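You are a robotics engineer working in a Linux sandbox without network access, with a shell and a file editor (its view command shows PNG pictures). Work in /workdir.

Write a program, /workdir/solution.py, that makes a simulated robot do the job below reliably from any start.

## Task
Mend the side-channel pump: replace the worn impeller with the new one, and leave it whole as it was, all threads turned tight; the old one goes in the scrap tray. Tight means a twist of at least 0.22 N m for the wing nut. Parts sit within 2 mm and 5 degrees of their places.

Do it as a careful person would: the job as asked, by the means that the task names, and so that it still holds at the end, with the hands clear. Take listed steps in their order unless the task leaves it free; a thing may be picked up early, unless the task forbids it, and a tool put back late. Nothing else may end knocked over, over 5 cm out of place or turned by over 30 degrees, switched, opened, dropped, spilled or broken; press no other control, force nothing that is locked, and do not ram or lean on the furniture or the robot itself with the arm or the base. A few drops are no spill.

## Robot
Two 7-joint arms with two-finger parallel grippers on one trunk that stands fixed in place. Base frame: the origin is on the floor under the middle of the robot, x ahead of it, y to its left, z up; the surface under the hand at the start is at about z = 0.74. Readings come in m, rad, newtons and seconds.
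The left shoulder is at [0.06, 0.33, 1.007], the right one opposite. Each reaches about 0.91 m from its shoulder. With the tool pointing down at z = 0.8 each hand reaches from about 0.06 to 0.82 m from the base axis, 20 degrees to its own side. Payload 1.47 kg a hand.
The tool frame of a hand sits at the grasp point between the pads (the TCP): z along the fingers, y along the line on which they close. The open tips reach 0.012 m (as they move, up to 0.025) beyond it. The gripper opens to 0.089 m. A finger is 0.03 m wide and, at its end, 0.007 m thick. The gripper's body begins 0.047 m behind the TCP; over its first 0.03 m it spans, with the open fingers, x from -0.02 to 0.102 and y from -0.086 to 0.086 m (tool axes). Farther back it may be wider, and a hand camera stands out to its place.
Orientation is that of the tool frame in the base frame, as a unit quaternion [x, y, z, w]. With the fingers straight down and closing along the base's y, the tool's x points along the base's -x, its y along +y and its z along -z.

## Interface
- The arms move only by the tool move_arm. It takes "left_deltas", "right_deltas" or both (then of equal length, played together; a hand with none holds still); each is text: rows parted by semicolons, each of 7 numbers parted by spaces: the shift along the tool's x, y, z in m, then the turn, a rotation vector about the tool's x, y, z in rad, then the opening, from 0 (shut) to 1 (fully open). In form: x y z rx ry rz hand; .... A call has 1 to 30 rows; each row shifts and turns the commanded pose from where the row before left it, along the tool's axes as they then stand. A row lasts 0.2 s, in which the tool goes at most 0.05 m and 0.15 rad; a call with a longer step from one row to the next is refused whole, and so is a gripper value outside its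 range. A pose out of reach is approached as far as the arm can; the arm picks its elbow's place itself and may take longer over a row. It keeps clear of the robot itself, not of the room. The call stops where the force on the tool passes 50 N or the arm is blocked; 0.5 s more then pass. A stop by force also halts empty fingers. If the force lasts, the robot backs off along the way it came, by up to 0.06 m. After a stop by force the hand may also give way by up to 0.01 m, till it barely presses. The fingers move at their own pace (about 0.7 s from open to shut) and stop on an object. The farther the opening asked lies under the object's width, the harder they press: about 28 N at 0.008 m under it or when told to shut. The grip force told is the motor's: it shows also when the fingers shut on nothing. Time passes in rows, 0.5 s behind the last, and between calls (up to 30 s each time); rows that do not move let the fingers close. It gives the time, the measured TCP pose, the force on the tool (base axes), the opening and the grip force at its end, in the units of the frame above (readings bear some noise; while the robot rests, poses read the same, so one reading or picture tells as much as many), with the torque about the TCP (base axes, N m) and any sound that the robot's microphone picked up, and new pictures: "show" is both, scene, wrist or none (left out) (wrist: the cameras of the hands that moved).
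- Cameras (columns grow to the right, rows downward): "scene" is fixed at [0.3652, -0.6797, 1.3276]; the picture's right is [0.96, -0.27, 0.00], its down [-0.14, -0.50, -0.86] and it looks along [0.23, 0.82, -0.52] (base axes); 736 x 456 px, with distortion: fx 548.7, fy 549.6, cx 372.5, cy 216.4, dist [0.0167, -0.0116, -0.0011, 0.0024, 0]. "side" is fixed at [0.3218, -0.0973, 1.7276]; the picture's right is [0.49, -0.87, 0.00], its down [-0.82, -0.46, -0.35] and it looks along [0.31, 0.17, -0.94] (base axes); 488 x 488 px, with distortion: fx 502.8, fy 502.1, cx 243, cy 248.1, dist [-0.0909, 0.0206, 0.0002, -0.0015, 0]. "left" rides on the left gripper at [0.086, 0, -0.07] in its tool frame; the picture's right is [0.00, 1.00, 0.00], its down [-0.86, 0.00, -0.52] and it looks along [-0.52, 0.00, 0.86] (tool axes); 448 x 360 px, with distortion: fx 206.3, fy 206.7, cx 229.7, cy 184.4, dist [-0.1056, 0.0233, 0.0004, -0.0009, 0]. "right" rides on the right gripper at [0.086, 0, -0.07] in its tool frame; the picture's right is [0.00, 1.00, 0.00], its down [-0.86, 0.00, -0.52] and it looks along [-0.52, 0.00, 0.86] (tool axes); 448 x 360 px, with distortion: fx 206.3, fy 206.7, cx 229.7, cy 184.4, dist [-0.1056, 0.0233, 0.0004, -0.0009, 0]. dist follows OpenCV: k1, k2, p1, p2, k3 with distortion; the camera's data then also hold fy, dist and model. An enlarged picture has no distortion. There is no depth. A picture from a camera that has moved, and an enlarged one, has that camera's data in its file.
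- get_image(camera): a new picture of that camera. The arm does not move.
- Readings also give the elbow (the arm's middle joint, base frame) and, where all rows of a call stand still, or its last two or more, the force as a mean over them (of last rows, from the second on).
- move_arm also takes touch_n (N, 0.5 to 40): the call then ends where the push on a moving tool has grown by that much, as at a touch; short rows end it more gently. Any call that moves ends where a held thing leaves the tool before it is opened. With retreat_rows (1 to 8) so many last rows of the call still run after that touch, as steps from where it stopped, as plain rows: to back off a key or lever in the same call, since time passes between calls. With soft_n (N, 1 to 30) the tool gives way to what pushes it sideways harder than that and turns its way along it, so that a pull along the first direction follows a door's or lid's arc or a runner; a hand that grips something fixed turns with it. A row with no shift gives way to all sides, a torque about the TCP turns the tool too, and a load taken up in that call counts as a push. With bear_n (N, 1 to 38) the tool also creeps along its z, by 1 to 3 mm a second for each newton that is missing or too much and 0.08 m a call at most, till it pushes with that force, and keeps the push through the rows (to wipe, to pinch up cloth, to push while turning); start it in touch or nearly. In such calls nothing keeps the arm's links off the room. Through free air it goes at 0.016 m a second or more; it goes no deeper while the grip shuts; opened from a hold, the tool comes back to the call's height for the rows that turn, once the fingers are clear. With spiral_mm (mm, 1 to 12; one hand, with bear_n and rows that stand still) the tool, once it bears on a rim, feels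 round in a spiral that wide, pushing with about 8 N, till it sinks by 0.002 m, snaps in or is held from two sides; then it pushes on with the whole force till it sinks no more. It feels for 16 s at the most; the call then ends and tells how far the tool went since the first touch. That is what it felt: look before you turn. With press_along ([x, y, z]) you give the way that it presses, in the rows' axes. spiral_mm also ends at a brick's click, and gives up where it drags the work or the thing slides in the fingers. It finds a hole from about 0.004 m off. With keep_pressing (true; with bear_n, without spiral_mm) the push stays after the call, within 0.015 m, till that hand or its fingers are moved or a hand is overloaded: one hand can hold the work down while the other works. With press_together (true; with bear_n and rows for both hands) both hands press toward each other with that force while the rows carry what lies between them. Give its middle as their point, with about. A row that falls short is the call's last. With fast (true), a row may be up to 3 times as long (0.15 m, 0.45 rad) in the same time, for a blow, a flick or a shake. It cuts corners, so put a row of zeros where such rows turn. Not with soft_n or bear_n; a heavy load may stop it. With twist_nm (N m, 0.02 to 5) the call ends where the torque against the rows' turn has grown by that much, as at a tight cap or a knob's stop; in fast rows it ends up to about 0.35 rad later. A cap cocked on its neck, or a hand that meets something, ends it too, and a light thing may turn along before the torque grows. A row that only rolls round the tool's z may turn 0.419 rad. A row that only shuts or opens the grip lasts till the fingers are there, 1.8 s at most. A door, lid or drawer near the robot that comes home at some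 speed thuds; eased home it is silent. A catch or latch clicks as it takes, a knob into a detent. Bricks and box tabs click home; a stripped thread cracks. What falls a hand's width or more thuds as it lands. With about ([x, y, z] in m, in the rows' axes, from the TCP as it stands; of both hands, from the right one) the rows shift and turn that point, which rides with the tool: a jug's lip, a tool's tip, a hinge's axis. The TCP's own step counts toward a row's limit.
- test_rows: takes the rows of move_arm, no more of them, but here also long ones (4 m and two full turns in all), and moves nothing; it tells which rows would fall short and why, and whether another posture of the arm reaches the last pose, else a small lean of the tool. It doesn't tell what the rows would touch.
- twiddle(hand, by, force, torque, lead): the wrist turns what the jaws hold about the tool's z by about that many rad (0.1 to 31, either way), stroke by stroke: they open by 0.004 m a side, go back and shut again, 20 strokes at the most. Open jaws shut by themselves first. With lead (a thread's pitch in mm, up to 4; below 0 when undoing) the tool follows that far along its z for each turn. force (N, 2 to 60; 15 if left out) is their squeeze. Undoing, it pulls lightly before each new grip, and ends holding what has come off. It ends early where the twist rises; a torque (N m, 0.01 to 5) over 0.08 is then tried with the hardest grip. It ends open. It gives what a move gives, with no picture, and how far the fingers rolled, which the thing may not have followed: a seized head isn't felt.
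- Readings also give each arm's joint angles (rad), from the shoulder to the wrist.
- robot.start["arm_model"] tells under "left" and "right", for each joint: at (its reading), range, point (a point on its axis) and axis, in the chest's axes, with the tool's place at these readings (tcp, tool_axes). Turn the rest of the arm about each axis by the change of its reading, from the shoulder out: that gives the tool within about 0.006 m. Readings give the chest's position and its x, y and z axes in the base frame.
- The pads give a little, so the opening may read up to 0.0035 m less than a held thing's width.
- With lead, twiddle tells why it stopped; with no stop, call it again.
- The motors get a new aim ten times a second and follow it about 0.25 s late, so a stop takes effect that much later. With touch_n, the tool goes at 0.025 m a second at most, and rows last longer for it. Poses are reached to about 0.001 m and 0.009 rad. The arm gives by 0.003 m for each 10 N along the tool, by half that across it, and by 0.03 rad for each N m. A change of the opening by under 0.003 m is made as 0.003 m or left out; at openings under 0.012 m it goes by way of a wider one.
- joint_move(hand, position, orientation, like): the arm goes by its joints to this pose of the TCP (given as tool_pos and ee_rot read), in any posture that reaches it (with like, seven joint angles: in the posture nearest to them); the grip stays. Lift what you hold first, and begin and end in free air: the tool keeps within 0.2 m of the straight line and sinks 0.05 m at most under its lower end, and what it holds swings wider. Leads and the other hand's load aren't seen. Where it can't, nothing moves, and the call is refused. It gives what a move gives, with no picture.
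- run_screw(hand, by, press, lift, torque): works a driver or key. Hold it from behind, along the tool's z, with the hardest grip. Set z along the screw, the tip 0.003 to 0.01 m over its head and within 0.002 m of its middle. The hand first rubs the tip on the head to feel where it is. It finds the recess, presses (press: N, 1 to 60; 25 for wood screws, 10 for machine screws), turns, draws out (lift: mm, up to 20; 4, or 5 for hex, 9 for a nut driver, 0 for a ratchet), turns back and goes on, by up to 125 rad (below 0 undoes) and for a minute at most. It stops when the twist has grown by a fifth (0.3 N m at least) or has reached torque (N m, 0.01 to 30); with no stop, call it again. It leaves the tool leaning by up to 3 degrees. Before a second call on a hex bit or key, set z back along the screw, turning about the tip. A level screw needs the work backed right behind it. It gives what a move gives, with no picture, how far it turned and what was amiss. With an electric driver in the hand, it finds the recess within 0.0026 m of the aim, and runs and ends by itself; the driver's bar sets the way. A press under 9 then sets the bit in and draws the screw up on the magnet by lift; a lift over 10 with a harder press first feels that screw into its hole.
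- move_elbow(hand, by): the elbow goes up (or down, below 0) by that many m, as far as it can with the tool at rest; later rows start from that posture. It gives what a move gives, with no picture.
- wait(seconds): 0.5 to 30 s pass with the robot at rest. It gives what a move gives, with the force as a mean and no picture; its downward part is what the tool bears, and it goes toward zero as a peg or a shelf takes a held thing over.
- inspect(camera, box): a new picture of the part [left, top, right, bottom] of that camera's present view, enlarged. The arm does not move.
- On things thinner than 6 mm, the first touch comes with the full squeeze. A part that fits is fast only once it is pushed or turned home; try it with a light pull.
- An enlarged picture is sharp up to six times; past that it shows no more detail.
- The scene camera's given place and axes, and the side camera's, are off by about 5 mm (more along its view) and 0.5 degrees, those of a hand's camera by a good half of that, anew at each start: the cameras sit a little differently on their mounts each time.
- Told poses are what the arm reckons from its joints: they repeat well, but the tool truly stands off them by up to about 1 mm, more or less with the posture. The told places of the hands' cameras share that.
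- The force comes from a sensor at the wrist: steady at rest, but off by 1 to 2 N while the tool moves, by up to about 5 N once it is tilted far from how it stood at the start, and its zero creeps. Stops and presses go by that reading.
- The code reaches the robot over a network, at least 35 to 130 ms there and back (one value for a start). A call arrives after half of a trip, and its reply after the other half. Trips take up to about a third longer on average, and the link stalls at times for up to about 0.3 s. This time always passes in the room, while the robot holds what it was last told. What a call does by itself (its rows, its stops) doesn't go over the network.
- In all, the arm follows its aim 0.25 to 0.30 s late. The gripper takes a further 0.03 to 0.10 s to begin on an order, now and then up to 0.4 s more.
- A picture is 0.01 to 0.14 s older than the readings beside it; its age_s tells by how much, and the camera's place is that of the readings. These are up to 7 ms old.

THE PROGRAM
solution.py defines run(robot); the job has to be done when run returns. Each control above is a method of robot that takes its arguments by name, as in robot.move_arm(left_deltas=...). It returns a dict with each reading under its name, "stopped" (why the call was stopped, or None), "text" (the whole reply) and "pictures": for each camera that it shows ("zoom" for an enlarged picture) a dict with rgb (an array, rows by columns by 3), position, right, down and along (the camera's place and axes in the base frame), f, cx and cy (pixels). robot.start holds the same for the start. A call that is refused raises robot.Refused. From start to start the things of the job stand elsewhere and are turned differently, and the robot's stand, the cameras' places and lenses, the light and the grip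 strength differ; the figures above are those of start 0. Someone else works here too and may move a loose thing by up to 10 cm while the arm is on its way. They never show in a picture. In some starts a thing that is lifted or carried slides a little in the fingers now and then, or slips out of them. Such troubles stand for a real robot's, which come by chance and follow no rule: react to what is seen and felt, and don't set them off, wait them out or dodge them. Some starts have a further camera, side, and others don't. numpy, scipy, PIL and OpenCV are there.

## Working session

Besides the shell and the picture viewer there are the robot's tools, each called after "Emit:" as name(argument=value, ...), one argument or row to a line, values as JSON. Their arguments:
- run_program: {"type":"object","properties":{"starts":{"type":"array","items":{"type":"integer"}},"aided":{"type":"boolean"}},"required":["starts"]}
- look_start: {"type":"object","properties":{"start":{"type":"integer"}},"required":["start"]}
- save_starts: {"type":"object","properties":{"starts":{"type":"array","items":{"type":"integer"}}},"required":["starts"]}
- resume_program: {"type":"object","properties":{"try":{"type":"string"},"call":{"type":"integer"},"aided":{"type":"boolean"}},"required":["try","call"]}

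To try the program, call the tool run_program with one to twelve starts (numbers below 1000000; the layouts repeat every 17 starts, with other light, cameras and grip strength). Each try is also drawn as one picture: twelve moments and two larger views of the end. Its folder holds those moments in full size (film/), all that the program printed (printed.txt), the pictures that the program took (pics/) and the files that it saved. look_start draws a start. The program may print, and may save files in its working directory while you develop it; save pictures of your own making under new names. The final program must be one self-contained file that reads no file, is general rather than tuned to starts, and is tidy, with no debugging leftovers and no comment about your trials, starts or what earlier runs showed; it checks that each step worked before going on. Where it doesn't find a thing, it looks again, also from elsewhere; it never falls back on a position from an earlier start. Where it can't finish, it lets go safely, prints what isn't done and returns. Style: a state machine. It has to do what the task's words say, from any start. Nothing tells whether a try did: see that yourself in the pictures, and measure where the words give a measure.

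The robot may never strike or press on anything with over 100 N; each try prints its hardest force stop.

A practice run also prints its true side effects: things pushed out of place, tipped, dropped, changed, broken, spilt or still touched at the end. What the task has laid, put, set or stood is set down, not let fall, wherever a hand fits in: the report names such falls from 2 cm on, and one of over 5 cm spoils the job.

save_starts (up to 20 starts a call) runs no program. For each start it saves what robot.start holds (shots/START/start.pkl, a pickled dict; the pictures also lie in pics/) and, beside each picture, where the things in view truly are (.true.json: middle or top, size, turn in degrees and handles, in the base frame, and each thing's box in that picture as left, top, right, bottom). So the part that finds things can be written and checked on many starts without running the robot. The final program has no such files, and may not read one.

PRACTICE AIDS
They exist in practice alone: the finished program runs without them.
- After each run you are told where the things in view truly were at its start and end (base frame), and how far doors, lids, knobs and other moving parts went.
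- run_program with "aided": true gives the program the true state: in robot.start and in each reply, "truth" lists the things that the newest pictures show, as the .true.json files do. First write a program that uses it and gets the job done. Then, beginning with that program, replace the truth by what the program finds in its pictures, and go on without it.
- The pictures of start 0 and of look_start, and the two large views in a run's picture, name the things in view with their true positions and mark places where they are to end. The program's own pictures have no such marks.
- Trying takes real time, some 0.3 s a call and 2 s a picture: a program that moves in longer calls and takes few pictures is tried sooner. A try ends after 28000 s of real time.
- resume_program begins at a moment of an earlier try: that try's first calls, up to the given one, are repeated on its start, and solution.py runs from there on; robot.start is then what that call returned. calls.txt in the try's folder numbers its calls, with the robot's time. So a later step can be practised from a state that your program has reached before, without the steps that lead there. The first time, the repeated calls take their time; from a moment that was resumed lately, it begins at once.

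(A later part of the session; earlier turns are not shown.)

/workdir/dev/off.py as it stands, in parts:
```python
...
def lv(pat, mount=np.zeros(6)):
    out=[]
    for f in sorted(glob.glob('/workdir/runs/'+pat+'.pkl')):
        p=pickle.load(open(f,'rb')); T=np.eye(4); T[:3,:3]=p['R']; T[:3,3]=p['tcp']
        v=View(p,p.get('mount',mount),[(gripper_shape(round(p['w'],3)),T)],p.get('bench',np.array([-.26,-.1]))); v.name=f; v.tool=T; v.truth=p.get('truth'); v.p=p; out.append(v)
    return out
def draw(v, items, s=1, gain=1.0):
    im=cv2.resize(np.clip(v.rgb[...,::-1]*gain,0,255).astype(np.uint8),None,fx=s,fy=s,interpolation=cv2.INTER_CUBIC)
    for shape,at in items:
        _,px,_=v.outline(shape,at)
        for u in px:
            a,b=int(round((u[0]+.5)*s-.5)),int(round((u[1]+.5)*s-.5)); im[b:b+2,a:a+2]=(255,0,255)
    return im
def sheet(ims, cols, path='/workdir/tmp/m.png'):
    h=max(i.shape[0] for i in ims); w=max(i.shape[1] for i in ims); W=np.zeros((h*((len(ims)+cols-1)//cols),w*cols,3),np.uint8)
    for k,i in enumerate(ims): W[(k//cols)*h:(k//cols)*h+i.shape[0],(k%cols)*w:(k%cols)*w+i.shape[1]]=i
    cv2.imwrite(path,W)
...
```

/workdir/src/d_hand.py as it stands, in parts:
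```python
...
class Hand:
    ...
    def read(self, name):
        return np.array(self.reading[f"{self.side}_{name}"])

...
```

```bash
cd /workdir && cat > dev/dig.sh <<'E'
#!/bin/bash
# digest of a run: events only
grep -E "^==|trouble|INJECT|GRIP|SIGHT|thud|IN HAND|tight at|END|not done|Error|stopped" runs/$1/printed.txt | grep -v "out of reach, appr" | sed -E 's/ +/ /g; s/ real [0-9]+//; s/ mid \[[^]]*\]//; s/the fingers //' | cut -c1-${2:-150}
E
chmod +x dev/dig.sh; grep -n -E "^==" runs/019_start118/printed.txt; awk '/== undo_nuts/{n++} n>=2' runs/019_start118/printed.txt | grep -v "view" | cut -c1-170 | sed -n '20,62p'
```

```text
1:== survey call 0 t=None real 0
23:== calibrate call 14 t=18.1 real 33
47:== undo_nuts call 29 t=30.7 real 56
86:== undo_nuts call 66 t=127.6 real 195
126:== undo_nuts call 102 t=211.8 real 304
163:== undo_nuts call 125 t=300.1 real 462
174:== undo_nuts call 133 t=311.4 real 475
    #85 177.3 l reach_for<stroke n9 p[620.  113.4 840.7] u112.9 l0.2 F[-0.4  0.   0.4] Tz0.0 w46.8 e5 j[ 0.4  0.6 -0. ] 
    #86 180.5 l stroke<take_nut_off n10 p[620.2 112.2 840.3] u293.8 l0.2 F[-0.7 -0.5  0. ] Tz-0.01 w16.9 e77 j[ 0.9  0.7 -0.6] 
    #87 183.1 l reach_for<stroke n9 p[620.2 112.6 840.7] u113.5 l0.1 F[-0.1 -0.1  0.2] Tz0.01 w46.8 e6 j[ 0.4  0.6 -0.1] 
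    #88 186.1 l stroke<take_nut_off n10 p[620.4 111.4 841.2] u294.2 l0.2 F[-0.7 -2.2  0.1] Tz-0.01 w16.9 e77 j[ 0.9  0.7 -0.6] 
    #89 188.8 l reach_for<stroke n9 p[621.1 112.5 841.1] u113.4 l0.3 F[0.  0.3 0.5] Tz0.01 w46.8 e6 j[ 0.4  0.6 -0.1] 
    #90 191.7 l stroke<take_nut_off n10 p[620.  112.3 841.9] u294.8 l0.6 F[ 3.1 -1.2  0. ] Tz-0.02 w16.9 e77 j[ 0.9  0.7 -0.6] 
    #91 192.9 l shift<comes_off n3 p[619.9 112.3 841.9] u294.8 l0.6 F[ 6.28 -2.39 -6.49] Tz-0.02 w16.9 e77 j[ 0.9  0.7 -0.6] 
    #92 193.7 l comes_off<take_nut_off n1 p[620.  112.3 841.9] u294.8 l0.5 F[ 2.7 -1.2  0. ] Tz-0.01 w16.9 e77 j[ 0.9  0.7 -0.6] 
    #93 196.5 l reach_for<stroke n9 p[619.6 112.  842.8] u114.0 l0.3 F[-0.3  0.1  0.3] Tz0.01 w46.8 e6 j[ 0.4  0.6 -0. ] 
    #94 199.5 l stroke<take_nut_off n10 p[620.1 111.  841.3] u295.8 l0.4 F[ 1.2 -3.5 -0.1] Tz-0.02 w16.9 e78 j[ 0.9  0.7 -0.7] 
    #95 200.7 l shift<comes_off n3 p[620.1 111.  841.3] u295.8 l0.3 F[ 4.26 -4.   -5.77] Tz-0.01 w16.9 e78 j[ 0.9  0.7 -0.7] 
    #96 201.6 l comes_off<take_nut_off n1 p[620.1 111.  841.3] u295.8 l0.4 F[ 0.7 -2.7  0.3] Tz0.0 w16.9 e78 j[ 0.9  0.7 -0.7] 
    #97 204.4 l reach_for<stroke n9 p[619.6 113.3 842.2] u114.7 l0.4 F[-0.2  0.1 -0.5] Tz0.01 w46.8 e5 j[ 0.4  0.6 -0.1] 
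    #98 207.4 l stroke<take_nut_off n10 p[620.9 112.  842.6] u296.4 l0.4 F[-2.1 -0.3  0.2] Tz0.01 w16.9 e77 j[ 0.9  0.7 -0.6] 
    #99 208.6 l shift<comes_off n3 p[620.8 112.6 846.8] u296.1 l0.2 F[-0.13  0.15 -0.13] Tz0.01 w16.9 e77 j[ 0.9  0.7 -0.6] 
    #100 209.6 l travel<set_down n2 p[620.8 112.2 876.8] u296.2 l0.2 F[-0.2 -0.2 -0.1] Tz0.01 w16.9 e73 j[ 0.9  0.6 -0.7] 
   INJECT wing nut row 0
    #101 210.8 l travel<set_down n3 p[582.2 186.  876.8] u296.1 l0.0 F[-0.5  0.7  0.9] Tz0.01 w28.9 e70 j[ 0.9  0.4 -0.8] 
trouble: the wing nut slipped out of the fingers (injected)
    #102 211.8 l set_jaws<empty_hands n1 p[582.7 186.1 877.2] u296.2 l0.0 F[-0.32  0.05  0.13] Tz0.01 w46.8 e70 j[ 0.9  0.4 -0.8] 
== undo_nuts call 102 t=211.8 real 304
    #103 213.4 l travel<hover n4 p[582.6 185.7 876.8] u325.4 l0.1 F[-0.4  0.2 -0.1] Tz0.0 w88.9 e85 j[ 1.   0.5 -0.9] 
     recog v17 wing nut [580.5 153.2 739.7] y6.4 t5.2 = 0.00 (m 0.13)
   SIGHT wing nut False [([0.62, 0.112, 0.825], -95.0, 0), ([0.495, 0.12, 0.75], -91.0, 0)]
    #105 218.3 l travel<hover n3 p[581.8 185.7 970.5] u324.8 l0.3 F[0.  0.4 0.1] Tz0.01 w88.9 e66 j[ 1.1  0.4 -0.9] 
     recog v19 wing nut [ 889.6 -206.5  740. ] y140.0 t0.0 = 0.00 (m 0.26)
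     recog v20 wing nut [768.8 200.9 761.1] y-170.9 t120.1 = 0.35 (m 0.35)
     recog v21 wing nut [843.3 -60.9 740. ] y133.2 t0.0 = 0.27 (m 0.27)
     recog v22 wing nut [ 841.6 -104.8  740.7] y153.8 t18.1 = 0.35 (m 0.35)
    #111 243.0 l travel<rest n7 p[579.9 479.3 968.2] u324.6 l0.4 F[-0.7  0.3  0. ] Tz0.01 w88.9 e88 j[ 0.6  0.4 -1.1] 
    #112 246.6 r travel<hover n11 p[ 842.2 -102.2  876.8] u35.3 l26.0 F[-0.2  0.5  0.2] Tz-0.03 w88.9 e15 j[0.2 1.1 0.3] 
     recog v24 wing nut [834.6 -76.5 736.9] y-43.0 t22.5 = 0.00 (m 0.24)
   SIGHT wing nut False [([0.62, 0.112, 0.825], -95.0, 0), ([0.495, 0.12, 0.75], -91.0, 0)]
    #115 253.4 r travel<rest n11 p[ 581.5 -481.5  971.1] u34.9 l0.1 F[-0.5  0.1 -0.2] Tz-0.01 w88.9 e13 j[-0.5  0.2  0.2] 
    #116 256.8 l travel<hover n13 p[579.9 480.2 969. ] u35.1 l0.4 F[-0.6  0.   0.3] Tz0.01 w88.9 e19 j[ 0.   0.3 -0.3] 
    #117 259.4 l travel<hover n10 p[620.7  51.2 918.1] u34.8 l0.3 F[-0.3  0.5  0.3] Tz0.01 w88.9 e4 j[ 0.5  0.6 -0. ] 
     recog v25 wing nut [562.1 131.7 779.1] y75.3 t114.9 = 0.39 (m 0.39)
     recog v26 wing nut [620.3 112.4 815.5] y84.2 t0.0 = 0.82 (m 0.82)
    #120 292.6 l travel<hover n2 p[620.1 110.1 877.8] u35.1 l0.4 F[-0.3 -0.2  0.7] Tz0.01 w88.9 e6 j[ 0.4  0.5 -0.1] 
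     recog v27 wing nut [619.9 113.3 814.7] y84.2 t0.1 = 0.82 (m 0.82)
   SIGHT wing nut True [619.9 113.3 814.7] y-95.8 t0.1 mid [619.9 113.2 825.1] low 814.7 [([0.62, 0.112, 0.825], -95.0, 0), ([0.495, 0.12, 0.75], -91.0, 0)]
    #122 294.9 l reach_for<stroke n5 p[620.1 111.7 876.7] u105.6 l0.2 F[-0.1  0.3  0.1] Tz0.0 w47.3 e29 j[ 0.6  0.5 -0.3] 
    #123 296.1 l reach_for<stroke n3 p[620.1 113.3 843.3] u105.2 l0.3 F[-0.4  0.1  1. ] Tz0.01 w47.3 e30 j[ 0.6  0.6 -0.3] 
```

```bash
cd /workdir && grep -E -A1 "#12[3-8] " runs/019_start118/printed.txt | cut -c1-170; grep -E "^ *(12[4-5]|132|141)\b" -A3 runs/019_start118/calls.txt | cut -c1-700 | head -20; cat > tmp/v.py <<'E'
exec(open('/workdir/dev/off.py').read())
run=sys.argv[1]; ids=[int(a) for a in sys.argv[3:]]
sheet([draw(lv(f'{run}/v{i:03d}')[0],[],gain=1.3) for i in ids],int(sys.argv[2]))
E
python tmp/v.py 019_start118 3 27 28 29
```

```text
    #123 296.1 l reach_for<stroke n3 p[620.1 113.3 843.3] u105.2 l0.3 F[-0.4  0.1  1. ] Tz0.01 w47.3 e30 j[ 0.6  0.6 -0.3] 
    #124 298.5 l stroke<take_nut_off n10 p[622.9 110.4 841.6] u169.3 l0.5 F[-7.5  4.9  2. ] Tz-0.03 w16.9 e54 j[ 0.7  0.6 -0.5] STOP
trouble: a wing nut doesn't turn freely
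    #125 300.1 l set_jaws<empty_hands n1 p[622.9 110.5 841.7] u169.4 l0.5 F[-0.25  0.2   0.22] Tz0.01 w46.3 e54 j[ 0.7  0.6 -0.5] 
== undo_nuts call 125 t=300.1 real 462
    #126 300.9 l travel<hover n1 p[624.7 107.3 877.8] u169.6 l0.9 F[-0.4  0.  -0.7] Tz0.01 w46.3 e50 j[ 0.7  0.6 -0.5] 
    #127 302.7 l travel<hover n6 p[625.5 106.4 878.8] u34.4 l1.1 F[-0.6  0.4  0.3] Tz0.01 w88.9 e4 j[ 0.4  0.5 -0. ] 
    #128 303.6 l travel<hover n1 p[620.  113.6 877.3] u35.5 l0.3 F[-0.1  0.4  0.3] Tz0.01 w88.9 e4 j[ 0.4  0.5 -0. ] 
   view 28 #129 left see_on_stud<take_nut_off j[ 0.4   0.52 -0.04  1.6   0.03  1.02 -2.54]
124 298.5 s move_arm
125 300.1 s move_arm
126 300.9 s move_arm
127 302.7 s move_arm
128 303.6 s move_arm
--
132 310.0 s move_arm
133 311.4 s move_arm
134 312.2 s move_arm
135 313.8 s move_arm
--
141 322.9 s move_arm
142 324.6 s move_arm
143 325.5 s move_arm
144 328.0 s move_arm
```

View /workdir/tmp/m.png

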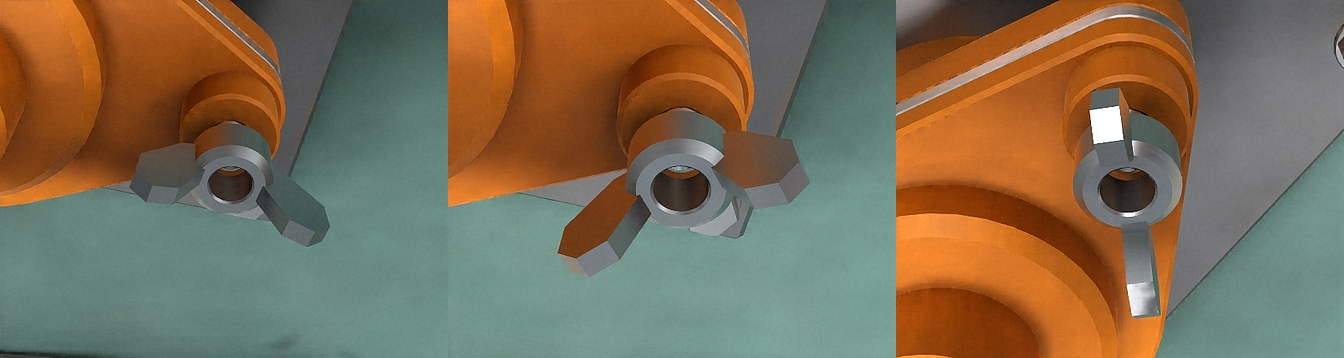

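```bash
cd /workdir && wc -l src/*.py && cat src/a_head.py src/b_shapes.py
```

```text
   95 src/a_head.py
  173 src/b_shapes.py
  202 src/c_view.py
  268 src/d_hand.py
  403 src/e_bench.py
  423 src/f_job.py
 1564 total
"""Replace the impeller of the side-channel pump.

The parts are found by fitting their shapes to the edges in the wrist cameras' pictures. A state
machine takes the pump apart, scraps the worn impeller, and builds the pump up with the new one.
Poses are 4 x 4 matrices; a part's origin is the middle of its foot, with z along its axis.
"""
import enum
import functools
import itertools
import math

import cv2
import numpy as np
from scipy.optimize import least_squares
from scipy.spatial import ConvexHull
from scipy.spatial.transform import Rotation

MM = 0.001
DEG = math.pi / 180
BENCH = 0.74
UP = np.array([0.0, 0.0, 1.0])


# ---------------------------------------------------------------- poses

def pose(position=(0, 0, 0), turn=(0, 0, 0)):
    """Pose from a position and a rotation vector."""
    matrix = np.eye(4)
    matrix[:3, :3] = cv2.Rodrigues(np.array(turn, float))[0]
    matrix[:3, 3] = position
    return matrix


def level(position=(0, 0, 0), yaw=0.0):
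    return pose(position, (0, 0, yaw))


def lifted(matrix, height):
    return pose((0, 0, height)) @ matrix


def nudged(matrix, step):
    """Shift a pose and turn it about its own origin, both along the outer frame's axes."""
    moved = pose(turn=step[3:]) @ matrix
    moved[:3, 3] = matrix[:3, 3] + step[:3]
    return moved


def inverse(matrix):
    return np.linalg.inv(matrix)


def apply(matrix, points):
    return np.asarray(points, float) @ matrix[:3, :3].T + matrix[:3, 3]


def turn_between(start, end):
    """Rotation vector from one pose to another, in the first one's axes."""
    return Rotation.from_matrix(start[:3, :3].T @ end[:3, :3]).as_rotvec()


def heading(matrix):
    """Yaw of a part, or of a tool that points down, taken from its y axis."""
    return math.atan2(-matrix[0, 1], matrix[1, 1])


def pointing(position, yaw, lean=(0, 0, 0)):
    """Pose of a tool that points down at this yaw and is then leant by a rotation vector."""
    return pose(position, lean) @ level(yaw=yaw) @ pose(turn=(0, math.pi, 0))


def yaw_and_lean(tool):
    axis = np.cross(-UP, tool[:3, 2])
    lean = axis * math.atan2(np.linalg.norm(axis), -tool[2, 2]) / max(np.linalg.norm(axis), 1e-9)
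    return heading(pose(turn=-lean) @ tool), lean


def tilt(matrix):
    return math.acos(np.clip(matrix[2, 2], -1, 1))


def slant(tool):
    """The angle by which a tool's fingers are off straight down."""
    return math.pi - tilt(tool)


def wrapped(angle, period=2 * math.pi):
    return (angle + period / 2) % period - period / 2


def apart(first, second):
    """Horizontal distance between two poses."""
    return float(np.linalg.norm(first[:2, 3] - second[:2, 3]))


# ---------------------------------------------------------------- shapes

class Shape:
    """A body made of convex solids, with the rims of its holes. Both are given as points in mm."""

    def __init__(self, solids, rims=(), spacing=2.5):
        self.solids = [np.asarray(solid, float) * MM for solid in solids]
        self.planes = []
        lines = []
        for solid in self.solids:
            hull = ConvexHull(solid)
            self.planes.append(np.unique(hull.equations.round(6), axis=0))
            for face, neighbours in enumerate(hull.neighbors):
                for other in neighbours[neighbours > face]:
                    ends = solid[np.intersect1d(hull.simplices[face], hull.simplices[other])]
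                    normals = hull.equations[[face, other], :3]
                    if normals[0] @ normals[1] < 0.9999:
                        lines.append((*ends, *normals, normals[0] @ normals[1] < 0.85))
        for points, facing in rims:
            points = np.asarray(points, float) * MM
            lines += [(a, b, facing * UP, facing * UP, True)
                      for a, b in zip(points, np.roll(points, 1, axis=0))]
        samples = []
        for a, b, left, right, sharp in lines:
            length = np.linalg.norm(b - a)
            count = max(1, round(length / (spacing * MM)))
            samples += [(a + (b - a) * (i + 0.5) / count, (b - a) / length, left, right, sharp)
                        for i in range(count)]
        self.points, self.tangents, self.left, self.right, self.sharp = map(np.array, zip(*samples))
        self.corners = np.vstack(self.solids)
        self.core = np.vstack([0.4 * solid.mean(0) + 0.6 * solid for solid in self.solids])
        self.middle = (self.corners.min(0) + self.corners.max(0)) / 2
        self.radius = float(np.linalg.norm(self.corners - self.middle, axis=1).max())

    def hides(self, points, eye):
        """Which of the points this shape hides from the eye (all in the shape's frame)."""
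        hidden = np.zeros(len(points), bool)
        for planes in self.planes:
            height = points @ planes[:, :3].T + planes[:, 3] + 0.15 * MM
            slope = (eye - points) @ planes[:, :3].T
            crossing = -height / np.where(np.abs(slope) < 1e-12, 1e-12, slope)
            enters = np.where(slope < 0, crossing, 0).max(1)
            leaves = np.where(slope >= 0, crossing, 1).min(1)
            hidden |= np.maximum(enters, 0) < np.minimum(leaves, 1)
        return hidden

    def edges(self, at, eye, screens, most=None):
        """Points and tangents of the edges that are seen from the eye."""
        own_eye = apply(inverse(at), eye)
        sight = own_eye - self.points
        left, right = (sight * self.left).sum(1) > 0, (sight * self.right).sum(1) > 0
        index = np.flatnonzero((left != right) | (self.sharp & left))
        if most and len(index) > most:
            index = np.random.default_rng(0).choice(index, most, replace=False)
        index = index[~self.hides(self.points[index], own_eye)]
        index = index[in_sight(apply(at, self.points[index]), eye, screens)]
        return self.points[index], self.tangents[index]

    def clearance(self, points):
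        """A lower bound of each point's distance from the shape, below zero inside it."""
        return np.min([(points @ planes[:, :3].T + planes[:, 3]).max(1) for planes in self.planes], 0)

    def lowest(self, at):
        return float(apply(at, self.corners)[:, 2].min())

    def gap(self, at, other, other_at):
        """About how far this shape is from another, up to 2 cm."""
        between = inverse(other_at) @ at
        gaps = [0.02]
        for shape, points in ((other, apply(between, self.points)), (self, apply(inverse(between), other.points))):
            near = ((points > shape.corners.min(0) - 0.02) & (points < shape.corners.max(0) + 0.02)).all(1)
            gaps.append(shape.clearance(points[near]).min(initial=0.02))
        return min(gaps)


def in_sight(points, eye, screens):
    """Which of the points none of the screens, (shape, pose) pairs, hides from the eye."""
    seen = np.ones(len(points), bool)
    for shape, at in screens:
        seen &= ~shape.hides(apply(inverse(at), points), apply(inverse(at), eye))
    return seen


def ring(radius, z, y=0.0, sides=None):
    sides = sides or int(np.clip(4 * round(radius * 0.7), 16, 48))
    angles = np.arange(sides) * 2 * math.pi / sides
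    return np.column_stack([radius * np.sin(angles), y + radius * np.cos(angles), np.full(sides, z)])


def lathed(profile, y=0.0, sides=None):
    """Solid of revolution from (radius, z) pairs."""
    sides = sides or len(ring(max(radius for radius, _ in profile), 0))
    return np.vstack([ring(radius, z, y, sides) for radius, z in profile])


def block(xs, ys, zs):
    return np.array([(x, y, z) for x in xs for y in ys for z in zs], float)


def flange(bottom, top):
    """The two-eared outline that housing, plate and cover share."""
    return np.vstack([ring(radius, z, y, 36) for z in (bottom, top)
                      for radius, y in ((43, 0), (13, STUD_Y), (13, -STUD_Y))])


def stacked(*pieces):
    """Solids and rims of several (solids, rims, height) pieces, one above the other."""
    return ([solid + (0, 0, z) for solids, _, z in pieces for solid in solids],
            [(points + (0, 0, z), facing) for _, rims, z in pieces for points, facing in rims])


STUD_Y = 62.0
STUDS = (-STUD_Y, STUD_Y)
IMPELLER_Z, PLATE_Z, COVER_Z, NUT_Z, SHAFT_TOP, STUD_TOP = 30.5, 44.0, 49.0, 68.0, 53.0, 75.8
PITCH = 1.25 * MM

HOUSING = ([block((-63.4, 63.4), (-93.2, 93.2), (0, 10.7)), lathed([(41, 11), (41, 31.5)]), flange(31.5, 44),
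            lathed([(11, -61), (11, -30)])[:, [2, 0, 1]] + (0, 0, 23.3),
            lathed([(11.8, -72), (11.8, -61)])[:, [2, 0, 1]] + (0, 0, 23.3)]
           + [lathed([(4, 44), (4, STUD_TOP - 1.2), (2.8, STUD_TOP)], y) for y in STUDS],
           [(ring(32.8, 44), 1)])
SHAFT = [lathed([(5.8, 30), (5.8, 50.7), (3.75, SHAFT_TOP)], sides=6)], []
PORT = np.array([(r * math.cos(a * DEG), r * math.sin(a * DEG), 5.2)
                 for r, way in ((24, 1), (31, -1)) for a in range(-28 * way, 29 * way, 8 * way)])
PLATE = ([flange(0, 5.2), lathed([(21, 5.2), (21, 17), (19.6, 18.4)])],
         [(ring(13, 18.4), 1), (PORT, 1), (PORT * (-1, 1, 1), 1), (ring(13, 0), -1)]
         + [(ring(4.9, z, y), facing) for y in STUDS for z, facing in ((5.2, 1), (0, -1))])
COVER = ([flange(0, 7.6), lathed([(33, 7.6), (33, 17.5)]), lathed([(18, 17.5), (18, 37.1), (17.1, 38)])]
         + [lathed([(10.9, 7.6), (10.9, 18.3), (10.2, 19)], y) for y in STUDS],
         [(ring(11.8, 38), 1)]
         + [(ring(4.8, z, y), facing) for y in STUDS for z, facing in ((19, 1), (0, -1))])
IMPELLER = ([lathed([(17.8, 0), (17.8, 13.4)]), lathed([(12.05, 13.4), (12.05, 27.2), (11.2, 28)])]
            + [apply(level(yaw=k * 30 * DEG), block((17, 31.9), (-1.55, 1.55), (0, 13.4)))
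               for k in range(12)],
            [(ring(6.1, 28, sides=6), 1), (ring(6.1, 0, sides=6), -1)])
WING = [(6.5, 3), (11.1, 3.9), (19, 11.8), (19.4, 17.8), (15.8, 20.8), (11, 19.2), (6, 10.8)]
NUT = ([lathed([(8.45, 0), (8.45, 9.3), (6.9, 10.7)])]
       + [np.array([(way * x, y, z) for x, z in WING for y in (-2, 2)]) for way in (1, -1)],
       [(ring(4.25, 10.7), 1), (ring(4.25, 0), -1)])
TRAY = ([block((-60, 60), (-70, 70), (0, 4))]
        + [block((way * 56, way * 60), (-70, 70), (0, 35)) for way in (1, -1)]
        + [block((-60, 60), (way * 66, way * 70), (0, 35)) for way in (1, -1)], [])

CLOSED_PUMP = Shape(*stacked((*HOUSING, 0), (*PLATE, PLATE_Z), (*COVER, COVER_Z)))
OPEN_PUMP = Shape(*HOUSING)
SHAFT_SHAPE = Shape(*SHAFT, spacing=0.7)
PLATE_SHAPE = Shape(*PLATE)
COVER_SHAPE = Shape(*COVER)
IMPELLER_SHAPE = Shape(*IMPELLER, spacing=1.5)
BORE_SHAPE = Shape([lathed([(6.1, 27.9), (6.1, 28)], sides=6)], spacing=0.7)
NUT_SHAPE = Shape(*NUT, spacing=0.8)
TRAY_SHAPE = Shape(*TRAY, spacing=4)


def fingertip(opening):
    """How far the fingertips reach beyond the TCP at this opening."""
    return math.sqrt(0.055 ** 2 - (opening / 2 - 0.009) ** 2) - 0.030


@functools.lru_cache(maxsize=None)
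def gripper_shape(opening):
    """Body, wrist, camera, fingers and links in the tool's frame."""
    inner, tip = opening / 2 / MM, fingertip(opening) / MM
    solids = [block((-20, 40), (-60, 60), (-150, -47)), lathed([(40, -77), (65, -108), (65, -290)], sides=12),
              [(x, y, z) for x, z in ((104, -72), (76, -89), (60, -100), (104, -100)) for y in (-22, 22)]]
    for way in (1, -1):
        solids += [block((-15, 15), (way * inner, way * (inner + 7.5)), (tip - 45, tip)),
                   block((-15, 15), (way * inner, way * (inner + 15)), (tip - 45, tip - 15)),
                   np.vstack([block((-16, 16), (way * (inner + 2), way * (inner + 30)), (tip - 32,)),
                              block((-16, 16), (way * 5, way * (inner + 42)), (-47,))])]
    return Shape(solids, spacing=6)
```

```bash
cd /workdir && cat src/c_view.py src/d_hand.py
```

```text
# ---------------------------------------------------------------- pictures and fitting

# Leeway of a fit: the spread that is expected of the three shifts and the three turns.
STANDING = (20 * MM, 20 * MM, 0.1 * MM, 0.1 * DEG, 0.1 * DEG, 20 * DEG)
LOOSE = (20 * MM, 20 * MM, 10 * MM, 10 * DEG, 10 * DEG, 20 * DEG)
ON_STUD = (0.1 * MM, 0.1 * MM, 5 * MM, 0.1 * DEG, 0.1 * DEG, 20 * DEG)
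IN_JAWS = (1.5 * MM, 0.7 * MM, 2 * MM, 0.5 * DEG, 3 * DEG, 3 * DEG)
MOUNT = (3 * MM,) * 3 + (0.4 * DEG,) * 3
POOR_MATCH, GOOD_MATCH, SURE_MATCH = 0.35, 0.45, 0.55
BARE_TINT = 0.16


class View:
    """A picture with its camera's pose and the things that stand in its way."""

    def __init__(self, picture, mount, screens, bench_tint=0.0):
        self.rgb = picture["rgb"]
        self.size = np.array(self.rgb.shape[1::-1])
        self.focal = np.array([picture["f"], picture.get("fy", picture["f"])])
        self.centre = np.array([picture["cx"], picture["cy"]])
        self.told = pose(picture["position"])
        self.told[:3, :3] = np.column_stack([picture["right"], picture["down"], picture["along"]])
        self.screens = screens
        self.tone = cv2.GaussianBlur(np.sqrt(self.rgb.astype(np.float32) + 4), (0, 0), 0.8)
        self.faint = max(0.12, 2.2 * float(np.median(np.linalg.norm(np.diff(self.tone, axis=0), axis=2))))
        self.tint = 2 * np.log(self.tone[..., ::2] / self.tone[..., 1:2]) - bench_tint
        self.remount(mount)

    def remount(self, mount):
        """Correct the camera's told pose by a shift and a turn in its own axes."""
        self.camera = self.told @ pose(mount[:3], mount[3:])
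        self.eye = self.camera[:3, 3]

    def project(self, points):
        seen = (np.atleast_2d(points) - self.eye) @ self.camera[:3, :3]
        return self.centre + self.focal * seen[:, :2] / np.maximum(seen[:, 2:], 1e-3)

    def on_plane(self, pixel, z):
        """The point at height z that a pixel shows."""
        ray = self.camera[:3, :3] @ [*((pixel - self.centre) / self.focal), 1]
        return self.eye + ray * (z - self.eye[2]) / min(ray[2], -0.05)

    def inside(self, pixels):
        return ((pixels >= 2) & (pixels < self.size - 3)).all(-1)

    def scale(self, point):
        """Pixels per metre at a point."""
        return self.focal[0] / max(0.01, (point - self.eye) @ self.camera[:3, 2])

    def tints_at(self, points):
        """Red and blue against green, less the bench's, at those points that are in the picture."""
        pixels = self.project(points)
        columns, rows = np.round(pixels[self.inside(pixels) & in_sight(points, self.eye, self.screens)]).T
        return self.tint[rows.astype(int), columns.astype(int)]

    def shows_bare_bench(self, points):
        tints = self.tints_at(points)
        return len(tints) == len(points) and np.linalg.norm(tints, axis=1).max() < BARE_TINT

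    def patches(self, thing):
        """Pixels in the middle of the patches that have the thing's colour; first those on bare bench."""
        mask = thing.has_tint(self.tint).astype(np.float32)
        width = 0.5 * thing.shape.radius * self.scale(self.on_plane(self.centre, BENCH))
        response = cv2.GaussianBlur(mask, (0, 0), width) - cv2.GaussianBlur(mask, (0, 0), 2.5 * width)
        peaks = (response == cv2.dilate(response, np.ones((round(3 * width),) * 2))) & (response > 0.03)
        bare = (np.linalg.norm(self.tint, axis=2) < BARE_TINT).astype(np.float32)
        response *= cv2.GaussianBlur(bare, (0, 0), 3 * width) ** 2
        return np.argwhere(peaks)[np.argsort(-response[peaks])][:, ::-1]

    def outline(self, shape, at, most=None):
        """The shape's edge points in this picture: own coordinates, pixels, normals in the picture."""
        points, tangents = shape.edges(at, self.eye, self.screens, most)
        pixels = self.project(apply(at, points))
        along = self.project(apply(at, points + 1e-4 * tangents)) - pixels
        normals = along[:, ::-1] * (1, -1) / (np.linalg.norm(along, axis=1, keepdims=True) + 1e-9)
        inside = self.inside(pixels)
        return points[inside], pixels[inside], normals[inside]

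    def nearest_edges(self, pixels, normals, reach):
        """Offset to the best edge across each normal, and how clear that edge is (0 to 1)."""
        if not len(pixels):
            return np.zeros(0), np.zeros(0)
        offsets = np.arange(-reach - 0.25, reach + 0.26, 0.25)
        grid = pixels[:, None] + normals[:, None] * offsets[:, None]

        def slope(way):
            ahead, behind = (cv2.remap(self.tone, (grid + half * way[:, None]).astype(np.float32), None,
                                       cv2.INTER_LINEAR, borderMode=cv2.BORDER_REPLICATE) for half in (0.5, -0.5))
            return np.linalg.norm(ahead - behind, axis=2)

        across, along = slope(normals), slope(normals[:, ::-1] * (1, -1))
        peak = (across[:, 1:-1] >= across[:, 2:]) & (across[:, 1:-1] > across[:, :-2])
        strength = (across * np.clip(2 - 3.5 * along / (across + 1e-6), 0, 1))[:, 1:-1] * peak
        best = (np.sqrt(strength) * np.exp(-(offsets[1:-1] / reach) ** 2)).argmax(1)
        index = np.arange(len(best)), best + 1
        aligned = np.clip(2 - 3.5 * along[index] / (across[index] + 1e-6), 0, 1)
        return offsets[best + 1], np.clip(strength[index[0], best] / self.faint - 0.6, 0, 1) * aligned

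    def match(self, shape, at):
        """The share of the shape's visible edges that the picture shows."""
        _, pixels, normals = self.outline(shape, at)
        if len(pixels) < 25:
            return 0.0
        slack = max(1.0, 0.3 * MM * self.scale(at[:3, 3]))
        offsets, clear = self.nearest_edges(pixels, normals, 2 * slack)
        return float(np.mean(clear * np.exp(-0.5 * (offsets / slack) ** 2)))

    def likeness(self, thing, at):
        """The match of a thing's edges, or zero if what lies there has another colour."""
        tints = self.tints_at(apply(at, thing.shape.core))
        return self.match(thing.shape, at) if len(tints) and thing.has_tint(tints).mean() > 0.3 else 0.0

    def sweep(self, shape, guesses, span, keep=3):
        """Slide each guessed pose over the picture, up to `span` away, and return the best places."""
        scale = self.scale(apply(guesses[0], shape.middle))
        shrink = min(1.0, 45 / (shape.radius * scale))
        small = cv2.resize(self.tone, None, fx=shrink, fy=shrink, interpolation=cv2.INTER_AREA)
        across, down = (cv2.Sobel(small, cv2.CV_32F, *order) / 8 for order in ((1, 0), (0, 1)))
        xx, yy, xy = (across ** 2).sum(2), (down ** 2).sum(2), (across * down).sum(2)
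        strength, direction = np.sqrt(xx + yy), 0.5 * np.arctan2(2 * xy, xx - yy)
        clear = np.clip(strength / max(0.15, 3 * float(np.median(strength))) - 0.3, 0, 1)
        reach, bins = max(2, round(span * scale * shrink)), 12
        maps = [cv2.dilate(clear * np.cos(direction - k * math.pi / bins) ** 8, np.ones((3, 3)))
                for k in range(bins)]
        maps = [np.pad(cv2.GaussianBlur(response, (0, 0), 0.8), reach + 1) for response in maps]
        found = []
        for guess in guesses:
            _, pixels, normals = self.outline(shape, guess, most=350)
            total = np.zeros((2 * reach + 1, 2 * reach + 1), np.float32)
            kinds = np.round(np.arctan2(normals[:, 1], normals[:, 0]) * bins / math.pi).astype(int) % bins
            for (u, v), kind in zip(np.round((pixels + 0.5) * shrink + 0.5).astype(int), kinds):
                total += maps[kind][v:v + 2 * reach + 1, u:u + 2 * reach + 1]
            _, best, _, peak = cv2.minMaxLoc(total)
            old = apply(guess, shape.middle)
            new = self.on_plane(self.project(old)[0] + (np.array(peak) - reach) / shrink, old[2])
            found.append((best / (len(pixels) + 10), pose(new - old) @ guess))
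        return [at for _, at in sorted(found, key=lambda pair: -pair[0])[:keep]]

    def best_fit(self, shape, guesses, span, leeway):
        fits = [fit([self], shape, guess, leeway) for guess in self.sweep(shape, guesses, span)]
        return max(fits, key=lambda at: self.match(shape, at))

    def recognise(self, thing, near, span, leeway, floors=(BENCH,)):
        """The thing's best pose near a guess: turned about the vertical or, failing that, tumbled on a floor."""
        fits = [self.best_fit(thing.shape, thing.turns(near), span, leeway)]
        if thing.tilts and self.likeness(thing, fits[0]) < SURE_MATCH:
            pixel = self.project(apply(near, thing.shape.middle))[0]
            for floor in floors:
                place = self.on_plane(pixel, floor + thing.shape.middle[2])
                fits.append(self.best_fit(thing.shape, thing.tumbles(place, floor), span, LOOSE))
        return max(fits, key=lambda at: self.likeness(thing, at))


def edge_pairs(view, shape, at, reach):
    """Points of the shape's edges, with the pixel, the normal and the weight of each one's match."""
    points, pixels, normals = view.outline(shape, at)
    offsets, clear = view.nearest_edges(pixels, normals, reach)
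    return view, points, pixels + normals * offsets[:, None], normals, np.sqrt(clear)


def solve(placed, x, pairs, noise):
    """The x, in units of its leeway, at which the pose placed(x) agrees best with the edge pairs."""
    weights = np.concatenate([pair[4] for pair in pairs])

    def errors(x):
        at = placed(x)
        misses = np.concatenate([((view.project(apply(at, points)) - pixels) * normals).sum(1)
                                 for view, points, pixels, normals, _ in pairs])
        return np.concatenate([0.3 * weights * np.sign(misses) * np.sqrt(np.log1p((misses / noise) ** 2)), x])

    return least_squares(errors, x, method="lm", ftol=1e-4, max_nfev=12 * len(x)).x


def fit(views, shape, at, leeway, frame=np.eye(4), reaches=(8, 5, 3, 2, 1.5)):
    """Move a pose, within a leeway along the frame's axes, until the shape's edges lie on the pictures'."""
    start, x = inverse(frame) @ at, np.zeros(6)

    def placed(x):
        return frame @ nudged(start, x * leeway)

    for reach in reaches:
        x = solve(placed, x, [edge_pairs(view, shape, placed(x), reach) for view in views], 0.35 * reach)
    return placed(x)


def fit_mount(views, shape, poses):
    """The camera's mount, and the pose of a standing shape, from where each view alone puts it."""
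    x = np.zeros(12)

    def placed(x):
        for view in views:
            view.remount(x[6:] * MOUNT)
        return nudged(poses[0], x[:6] * STANDING)

    pairs = [edge_pairs(view, shape, at, 2) for view, at in zip(views, poses)]
    for noise in (20, 4):
        x = solve(placed, x, pairs, noise)
    for reach in (4, 3, 2, 1.5, 1.5):
        x = solve(placed, x, [edge_pairs(view, shape, placed(x), reach) for view in views], 0.35 * reach)
    return x[6:] * MOUNT, placed(x)


# ---------------------------------------------------------------- the hands

FULL_OPENING = 0.089
TRAVEL_Z, CLEAR_Z = BENCH + 0.137, BENCH + 0.090   # of the TCP, and of all that it carries
# A hand's wind is its roll against the arm's plane: 0 with the camera toward the shoulder. The
# wrist can't roll through that place, so all turns stay between these two winds.
LEAST_WIND, MOST_WIND = 20 * DEG, 340 * DEG
EASY_WIND = 35 * DEG
MOST_SLANT, MOST_PITCH = 42 * DEG, 68 * DEG   # to take a part, and to set a tumbled one up
ARM_LENGTH = 0.641
NO_TURN = (0, 0, 0)


class Trouble(Exception):
    """A step didn't work out."""


class Hand:
    """One arm with its gripper and camera. Every move is reckoned from the measured pose."""

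    def __init__(self, robot, side):
        self.robot, self.side = robot, side
        self.sign = 1 if side == "left" else -1
        self.shoulder = np.array([0.06, 0.33 * self.sign, 1.007])
        self.reading = robot.start
        self.lens = self.reading["pictures"][side]
        self.mount = np.zeros(6)
        self.camera = inverse(self.tool) @ View(self.lens, self.mount, []).camera
        self.bench_tint = None
        self.jaws = FULL_OPENING
        self.part = None
        self.held = None

    def read(self, name):
        return np.array(self.reading[f"{self.side}_{name}"])

    @property
    def tool(self):
        return pose(self.read("tool_pos"), Rotation.from_quat(self.read("ee_rot")).as_rotvec())

    @property
    def opening(self):
        return float(self.read("gripper_width"))

    @property
    def force(self):
        return self.read("mean force" if f"{self.side}_mean force" in self.reading else "ft_force")

    def twist(self, samples):
        """The mean torque about the vertical over some readings at rest."""
        torques = []
        for _ in range(samples):
            self.reading = self.robot.wait(seconds=0.5)
            torques.append(self.read("wrist_torque")[2])
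        return float(np.mean(torques))

    # ---- reach

    def bearing(self, position):
        return math.atan2(position[1] - self.shoulder[1], position[0] - self.shoulder[0])

    def wind(self, tool):
        return self.sign * (yaw_and_lean(tool)[0] - self.bearing(tool[:3, 3])) % (2 * math.pi)

    def wound(self):
        """The present wind, told from its twin a full turn away by the wrist's own angle."""
        wrist = self.read("joint angles")[6] + math.pi
        return wrist + wrapped(self.wind(self.tool) - wrist)

    def easy_wind(self):
        """The present wind, kept away from the wrist's stops."""
        return float(np.clip(self.wound(), EASY_WIND, 2 * math.pi - EASY_WIND))

    def over(self, position, z=TRAVEL_Z, wind=EASY_WIND):
        """The tool pose that points down over a place."""
        return pointing((*position[:2], z), self.bearing(position) + self.sign * wind)

    def reaches(self, tool):
        axis = tool[:3, 2]
        back = tool[:3, 3] - 0.247 * axis - self.shoulder
        outward = back - axis * (back @ axis)
        return np.linalg.norm(back - 0.076 * outward / np.linalg.norm(outward)) <= ARM_LENGTH

    def leant(self, tool, angle):
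        """The pose, leant about its point so that the fingers turn away from the shoulder."""
        bearing = self.bearing(tool[:3, 3])
        return nudged(tool, angle * np.array([0, 0, 0, math.sin(bearing), -math.cos(bearing), 0]))

    def lean_needed(self, tool):
        return next((angle for angle in np.arange(0, MOST_SLANT, DEG) if self.reaches(self.leant(tool, angle))),
                    math.inf)

    def leant_out(self, tool):
        """The pose, leant as far as the arm needs to reach it."""
        angle = self.lean_needed(tool)
        if angle > MOST_SLANT:
            raise Trouble(f"a place is out of the {self.side} hand's reach")
        return self.leant(tool, angle)

    # ---- the held part

    def askew(self):
        """The angle between the held part's axis and the fingers."""
        return slant(self.held)

    def lowest(self, tool):
        """The height of the lowest point of gripper and load, with the tool at this pose."""
        lowest = gripper_shape(round(self.opening, 3)).lowest(tool)
        return min(lowest, self.part.shape.lowest(tool @ self.held)) if self.part else lowest

    def upright(self, place, wind):
        """The pose in which the held part stands on a place while the hand has this wind."""
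        return level(place, self.bearing(place) + self.sign * wind - yaw_and_lean(inverse(self.held))[0])

    def standing(self, place):
        """The tool pose that stands the held part on a place. A part that was taken lying is tipped
        up as far as the hand can lean over to its own side.
        """
        if self.askew() < 30 * DEG:
            return self.upright(place, self.easy_wind()) @ inverse(self.held)
        pitch = math.atan2(self.held[0, 2], -self.held[2, 2])
        tool = self.over(place, wind=90 * DEG) @ pose(turn=(0, np.clip(pitch, 0, MOST_PITCH), 0))
        tool[:3, 3] += place - apply(tool @ self.held, self.part.shape.middle)
        return lifted(tool, place[2] - self.lowest(tool))

    def let_go(self):
        """Note that the held part has left the hand where it is now."""
        part, self.part = self.part, None
        part.at = part.below(self.tool @ self.held)
        return part

    # ---- rows

    def row(self, shift=(0, 0, 0), turn=NO_TURN):
        return (*shift, *turn, min(1.0, self.jaws / FULL_OPENING))

    def rows_along(self, poses):
        return [self.row((inverse(a) @ b)[:3, 3], turn_between(a, b)) for a, b in zip(poses, poses[1:])]

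    def rows_to(self, goal, step):
        """Rows of a straight move to a pose, rolling the way that the wrist can go."""
        start = self.tool
        (yaw, lean), (end_yaw, end_lean) = yaw_and_lean(start), yaw_and_lean(goal)
        shift, turn = goal[:3, 3] - start[:3, 3], wrapped(end_yaw - yaw)
        if abs(turn) > 5 * DEG or np.linalg.norm(shift) > 0.05:
            turn = (self.sign * (self.wind(goal) - self.wound())
                    + self.bearing(goal[:3, 3]) - self.bearing(start[:3, 3]))
        swing = abs(turn) + np.linalg.norm(end_lean - lean)
        count = max(1, math.ceil(np.linalg.norm(shift) / step), math.ceil(swing / 0.145))
        return self.rows_along([pointing(start[:3, 3] + t * shift, yaw + t * turn, lean + t * (end_lean - lean))
                                for t in np.linspace(0, 1, count + 1)])

    def rows_to_roll(self, angle, advance=0.0, step=0.4):
        count = max(1, math.ceil(abs(angle) / step))
        return [self.row((0, 0, advance / count), (0, 0, angle / count))] * count

    def play(self, rows, **options):
        """Run the rows, and tell whether a touch or twist that was asked for ended them."""
        for first in range(0, len(rows), 30):
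            text = "; ".join(" ".join(f"{value:.6f}" for value in row) for row in rows[first:first + 30])
            self.reading = self.robot.move_arm(**{f"{self.side}_deltas": text}, **options)
            stopped = self.reading["stopped"] or ""
            if self.part and ("left the tool" in stopped or self.opening < 2 * MM):
                raise Trouble(f"the {self.let_go().name} slipped out of the fingers")
            if "asked" in stopped:
                return True
            if stopped:
                raise Trouble(stopped)
        return False

    # ---- moves

    def move(self, goal, step=0.045, **options):
        touched = self.play(self.rows_to(goal, step), **options)
        if not touched and not options and np.linalg.norm(self.tool[:3, 3] - goal[:3, 3]) > 0.01:
            raise Trouble(f"the {self.side} arm fell short of its aim")
        return touched

    def shift(self, vector):
        """Shift the arm's aim, also where something holds the tool back, and come to rest."""
        self.play([self.row(self.tool[:3, :3].T @ vector), self.row(), self.row()])

    def settle(self, goal):
        """Move to a pose, and take out what the joints' friction leaves."""
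        self.move(goal, 0.02)
        for _ in range(4):
            error = inverse(self.tool) @ goal
            turn = turn_between(self.tool, goal)
            if np.abs(error[:3, 3] / (1, 1, 4)).max() < 0.3 * MM and np.abs(turn).max() < 0.35 * DEG:
                break
            self.play([self.row(0.7 * error[:3, 3], 0.7 * turn)])

    def aloft(self, tool):
        """The pose, raised if need be to a height that clears everything on the bench."""
        return self.leant_out(lifted(tool, max(0.0, TRAVEL_Z - tool[2, 3], CLEAR_Z - self.lowest(tool))))

    def travel(self, goal, jaws=None):
        """Go to a pose, or over it, clear of everything on the bench."""
        step = 0.03 if self.part else 0.045
        if self.aloft(self.tool)[2, 3] > self.tool[2, 3] + 0.005:
            self.move(self.aloft(self.tool), step)
        if slant(self.tool) > MOST_SLANT:
            self.move(self.aloft(self.over(self.tool[:3, 3], wind=self.wind(self.tool))), step)
        self.jaws = jaws or self.jaws
        goal = self.aloft(goal)
        roll = self.sign * (self.wound() - self.wind(goal))
        if abs(roll) > 1 + 4 * apart(goal, self.tool):
            self.play(self.rows_to_roll(roll, step=0.25 if self.part else 0.4))
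        if apart(goal, self.tool) > 0.05:
            self.raise_elbow()
        self.move(goal, step)
        self.raise_elbow()

    def elbow_swing(self):
        """How far the elbow stands out of the upright plane through shoulder and tool."""
        bearing = self.bearing(self.tool[:3, 3])
        return abs((self.read("elbow") - self.shoulder) @ (-math.sin(bearing), math.cos(bearing), 0))

    def raise_elbow(self):
        """Undo the sideways creep of the elbow that comes with rolling the wrist."""
        if self.elbow_swing() > 0.1:
            self.reading = self.robot.move_elbow(hand=self.side, by=0.2)

    def contorted(self):
        """Whether the shoulder has wound up so far that the arm needs a new posture."""
        return abs(self.read("joint angles")[0] + self.sign * self.bearing(self.tool[:3, 3])) > 1.2

    def take_posture(self, goal):
        """Go by the joints to a pose, with the elbow up and the wrist in the arm's plane."""
        like = [-self.sign * self.bearing(goal[:3, 3]), 0.5, 0, 1.6, 0, 1.1, self.wind(goal) - math.pi]
        self.reading = self.robot.joint_move(
            hand=self.side, position=goal[:3, 3].tolist(),
            orientation=Rotation.from_matrix(goal[:3, :3]).as_quat().tolist(), like=like)

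    def set_jaws(self, opening):
        self.jaws = opening
        self.play([self.row()])

    def release(self):
        self.let_go()
        self.set_jaws(min(FULL_OPENING, self.opening + 0.020))

    # ---- pictures

    def look(self, centre=None, radius=None, past_part=False):
        """An enlarged picture of a ball round a point, or one of the camera's whole view."""
        size = np.array(self.lens["rgb"].shape[1::-1])
        box = np.array([(0, 0), size])
        if centre is not None:
            seen = apply(inverse(self.tool @ self.camera), centre)
            flat = seen[:2] / max(seen[2], 0.01)
            k1, k2 = self.lens["dist"][:2]
            bend = 1 + k1 * min(flat @ flat, 2) + k2 * min(flat @ flat, 2) ** 2
            pixel = np.clip((self.lens["cx"], self.lens["cy"]) + self.lens["f"] * bend * flat, 0, size)
            half = size / size[1] * max(30, self.lens["f"] * radius / max(seen[2], 0.01))
            box = np.clip([pixel - half, pixel + half], 0, size)
        picture = self.robot.inspect(camera=self.side, box=[int(edge) for edge in box.flat])["pictures"]["zoom"]
        screens = [(gripper_shape(round(self.opening, 3)), self.tool)]
        if past_part:
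            screens.append((self.part.shape, self.tool @ self.held))
        if self.bench_tint is None and centre is None:
            tint = View(picture, self.mount, screens).tint
            self.bench_tint = np.median(tint[:len(tint) // 2].reshape(-1, 2), axis=0)
        if self.bench_tint is None:
            self.look()
        return View(picture, self.mount, screens, self.bench_tint)
```

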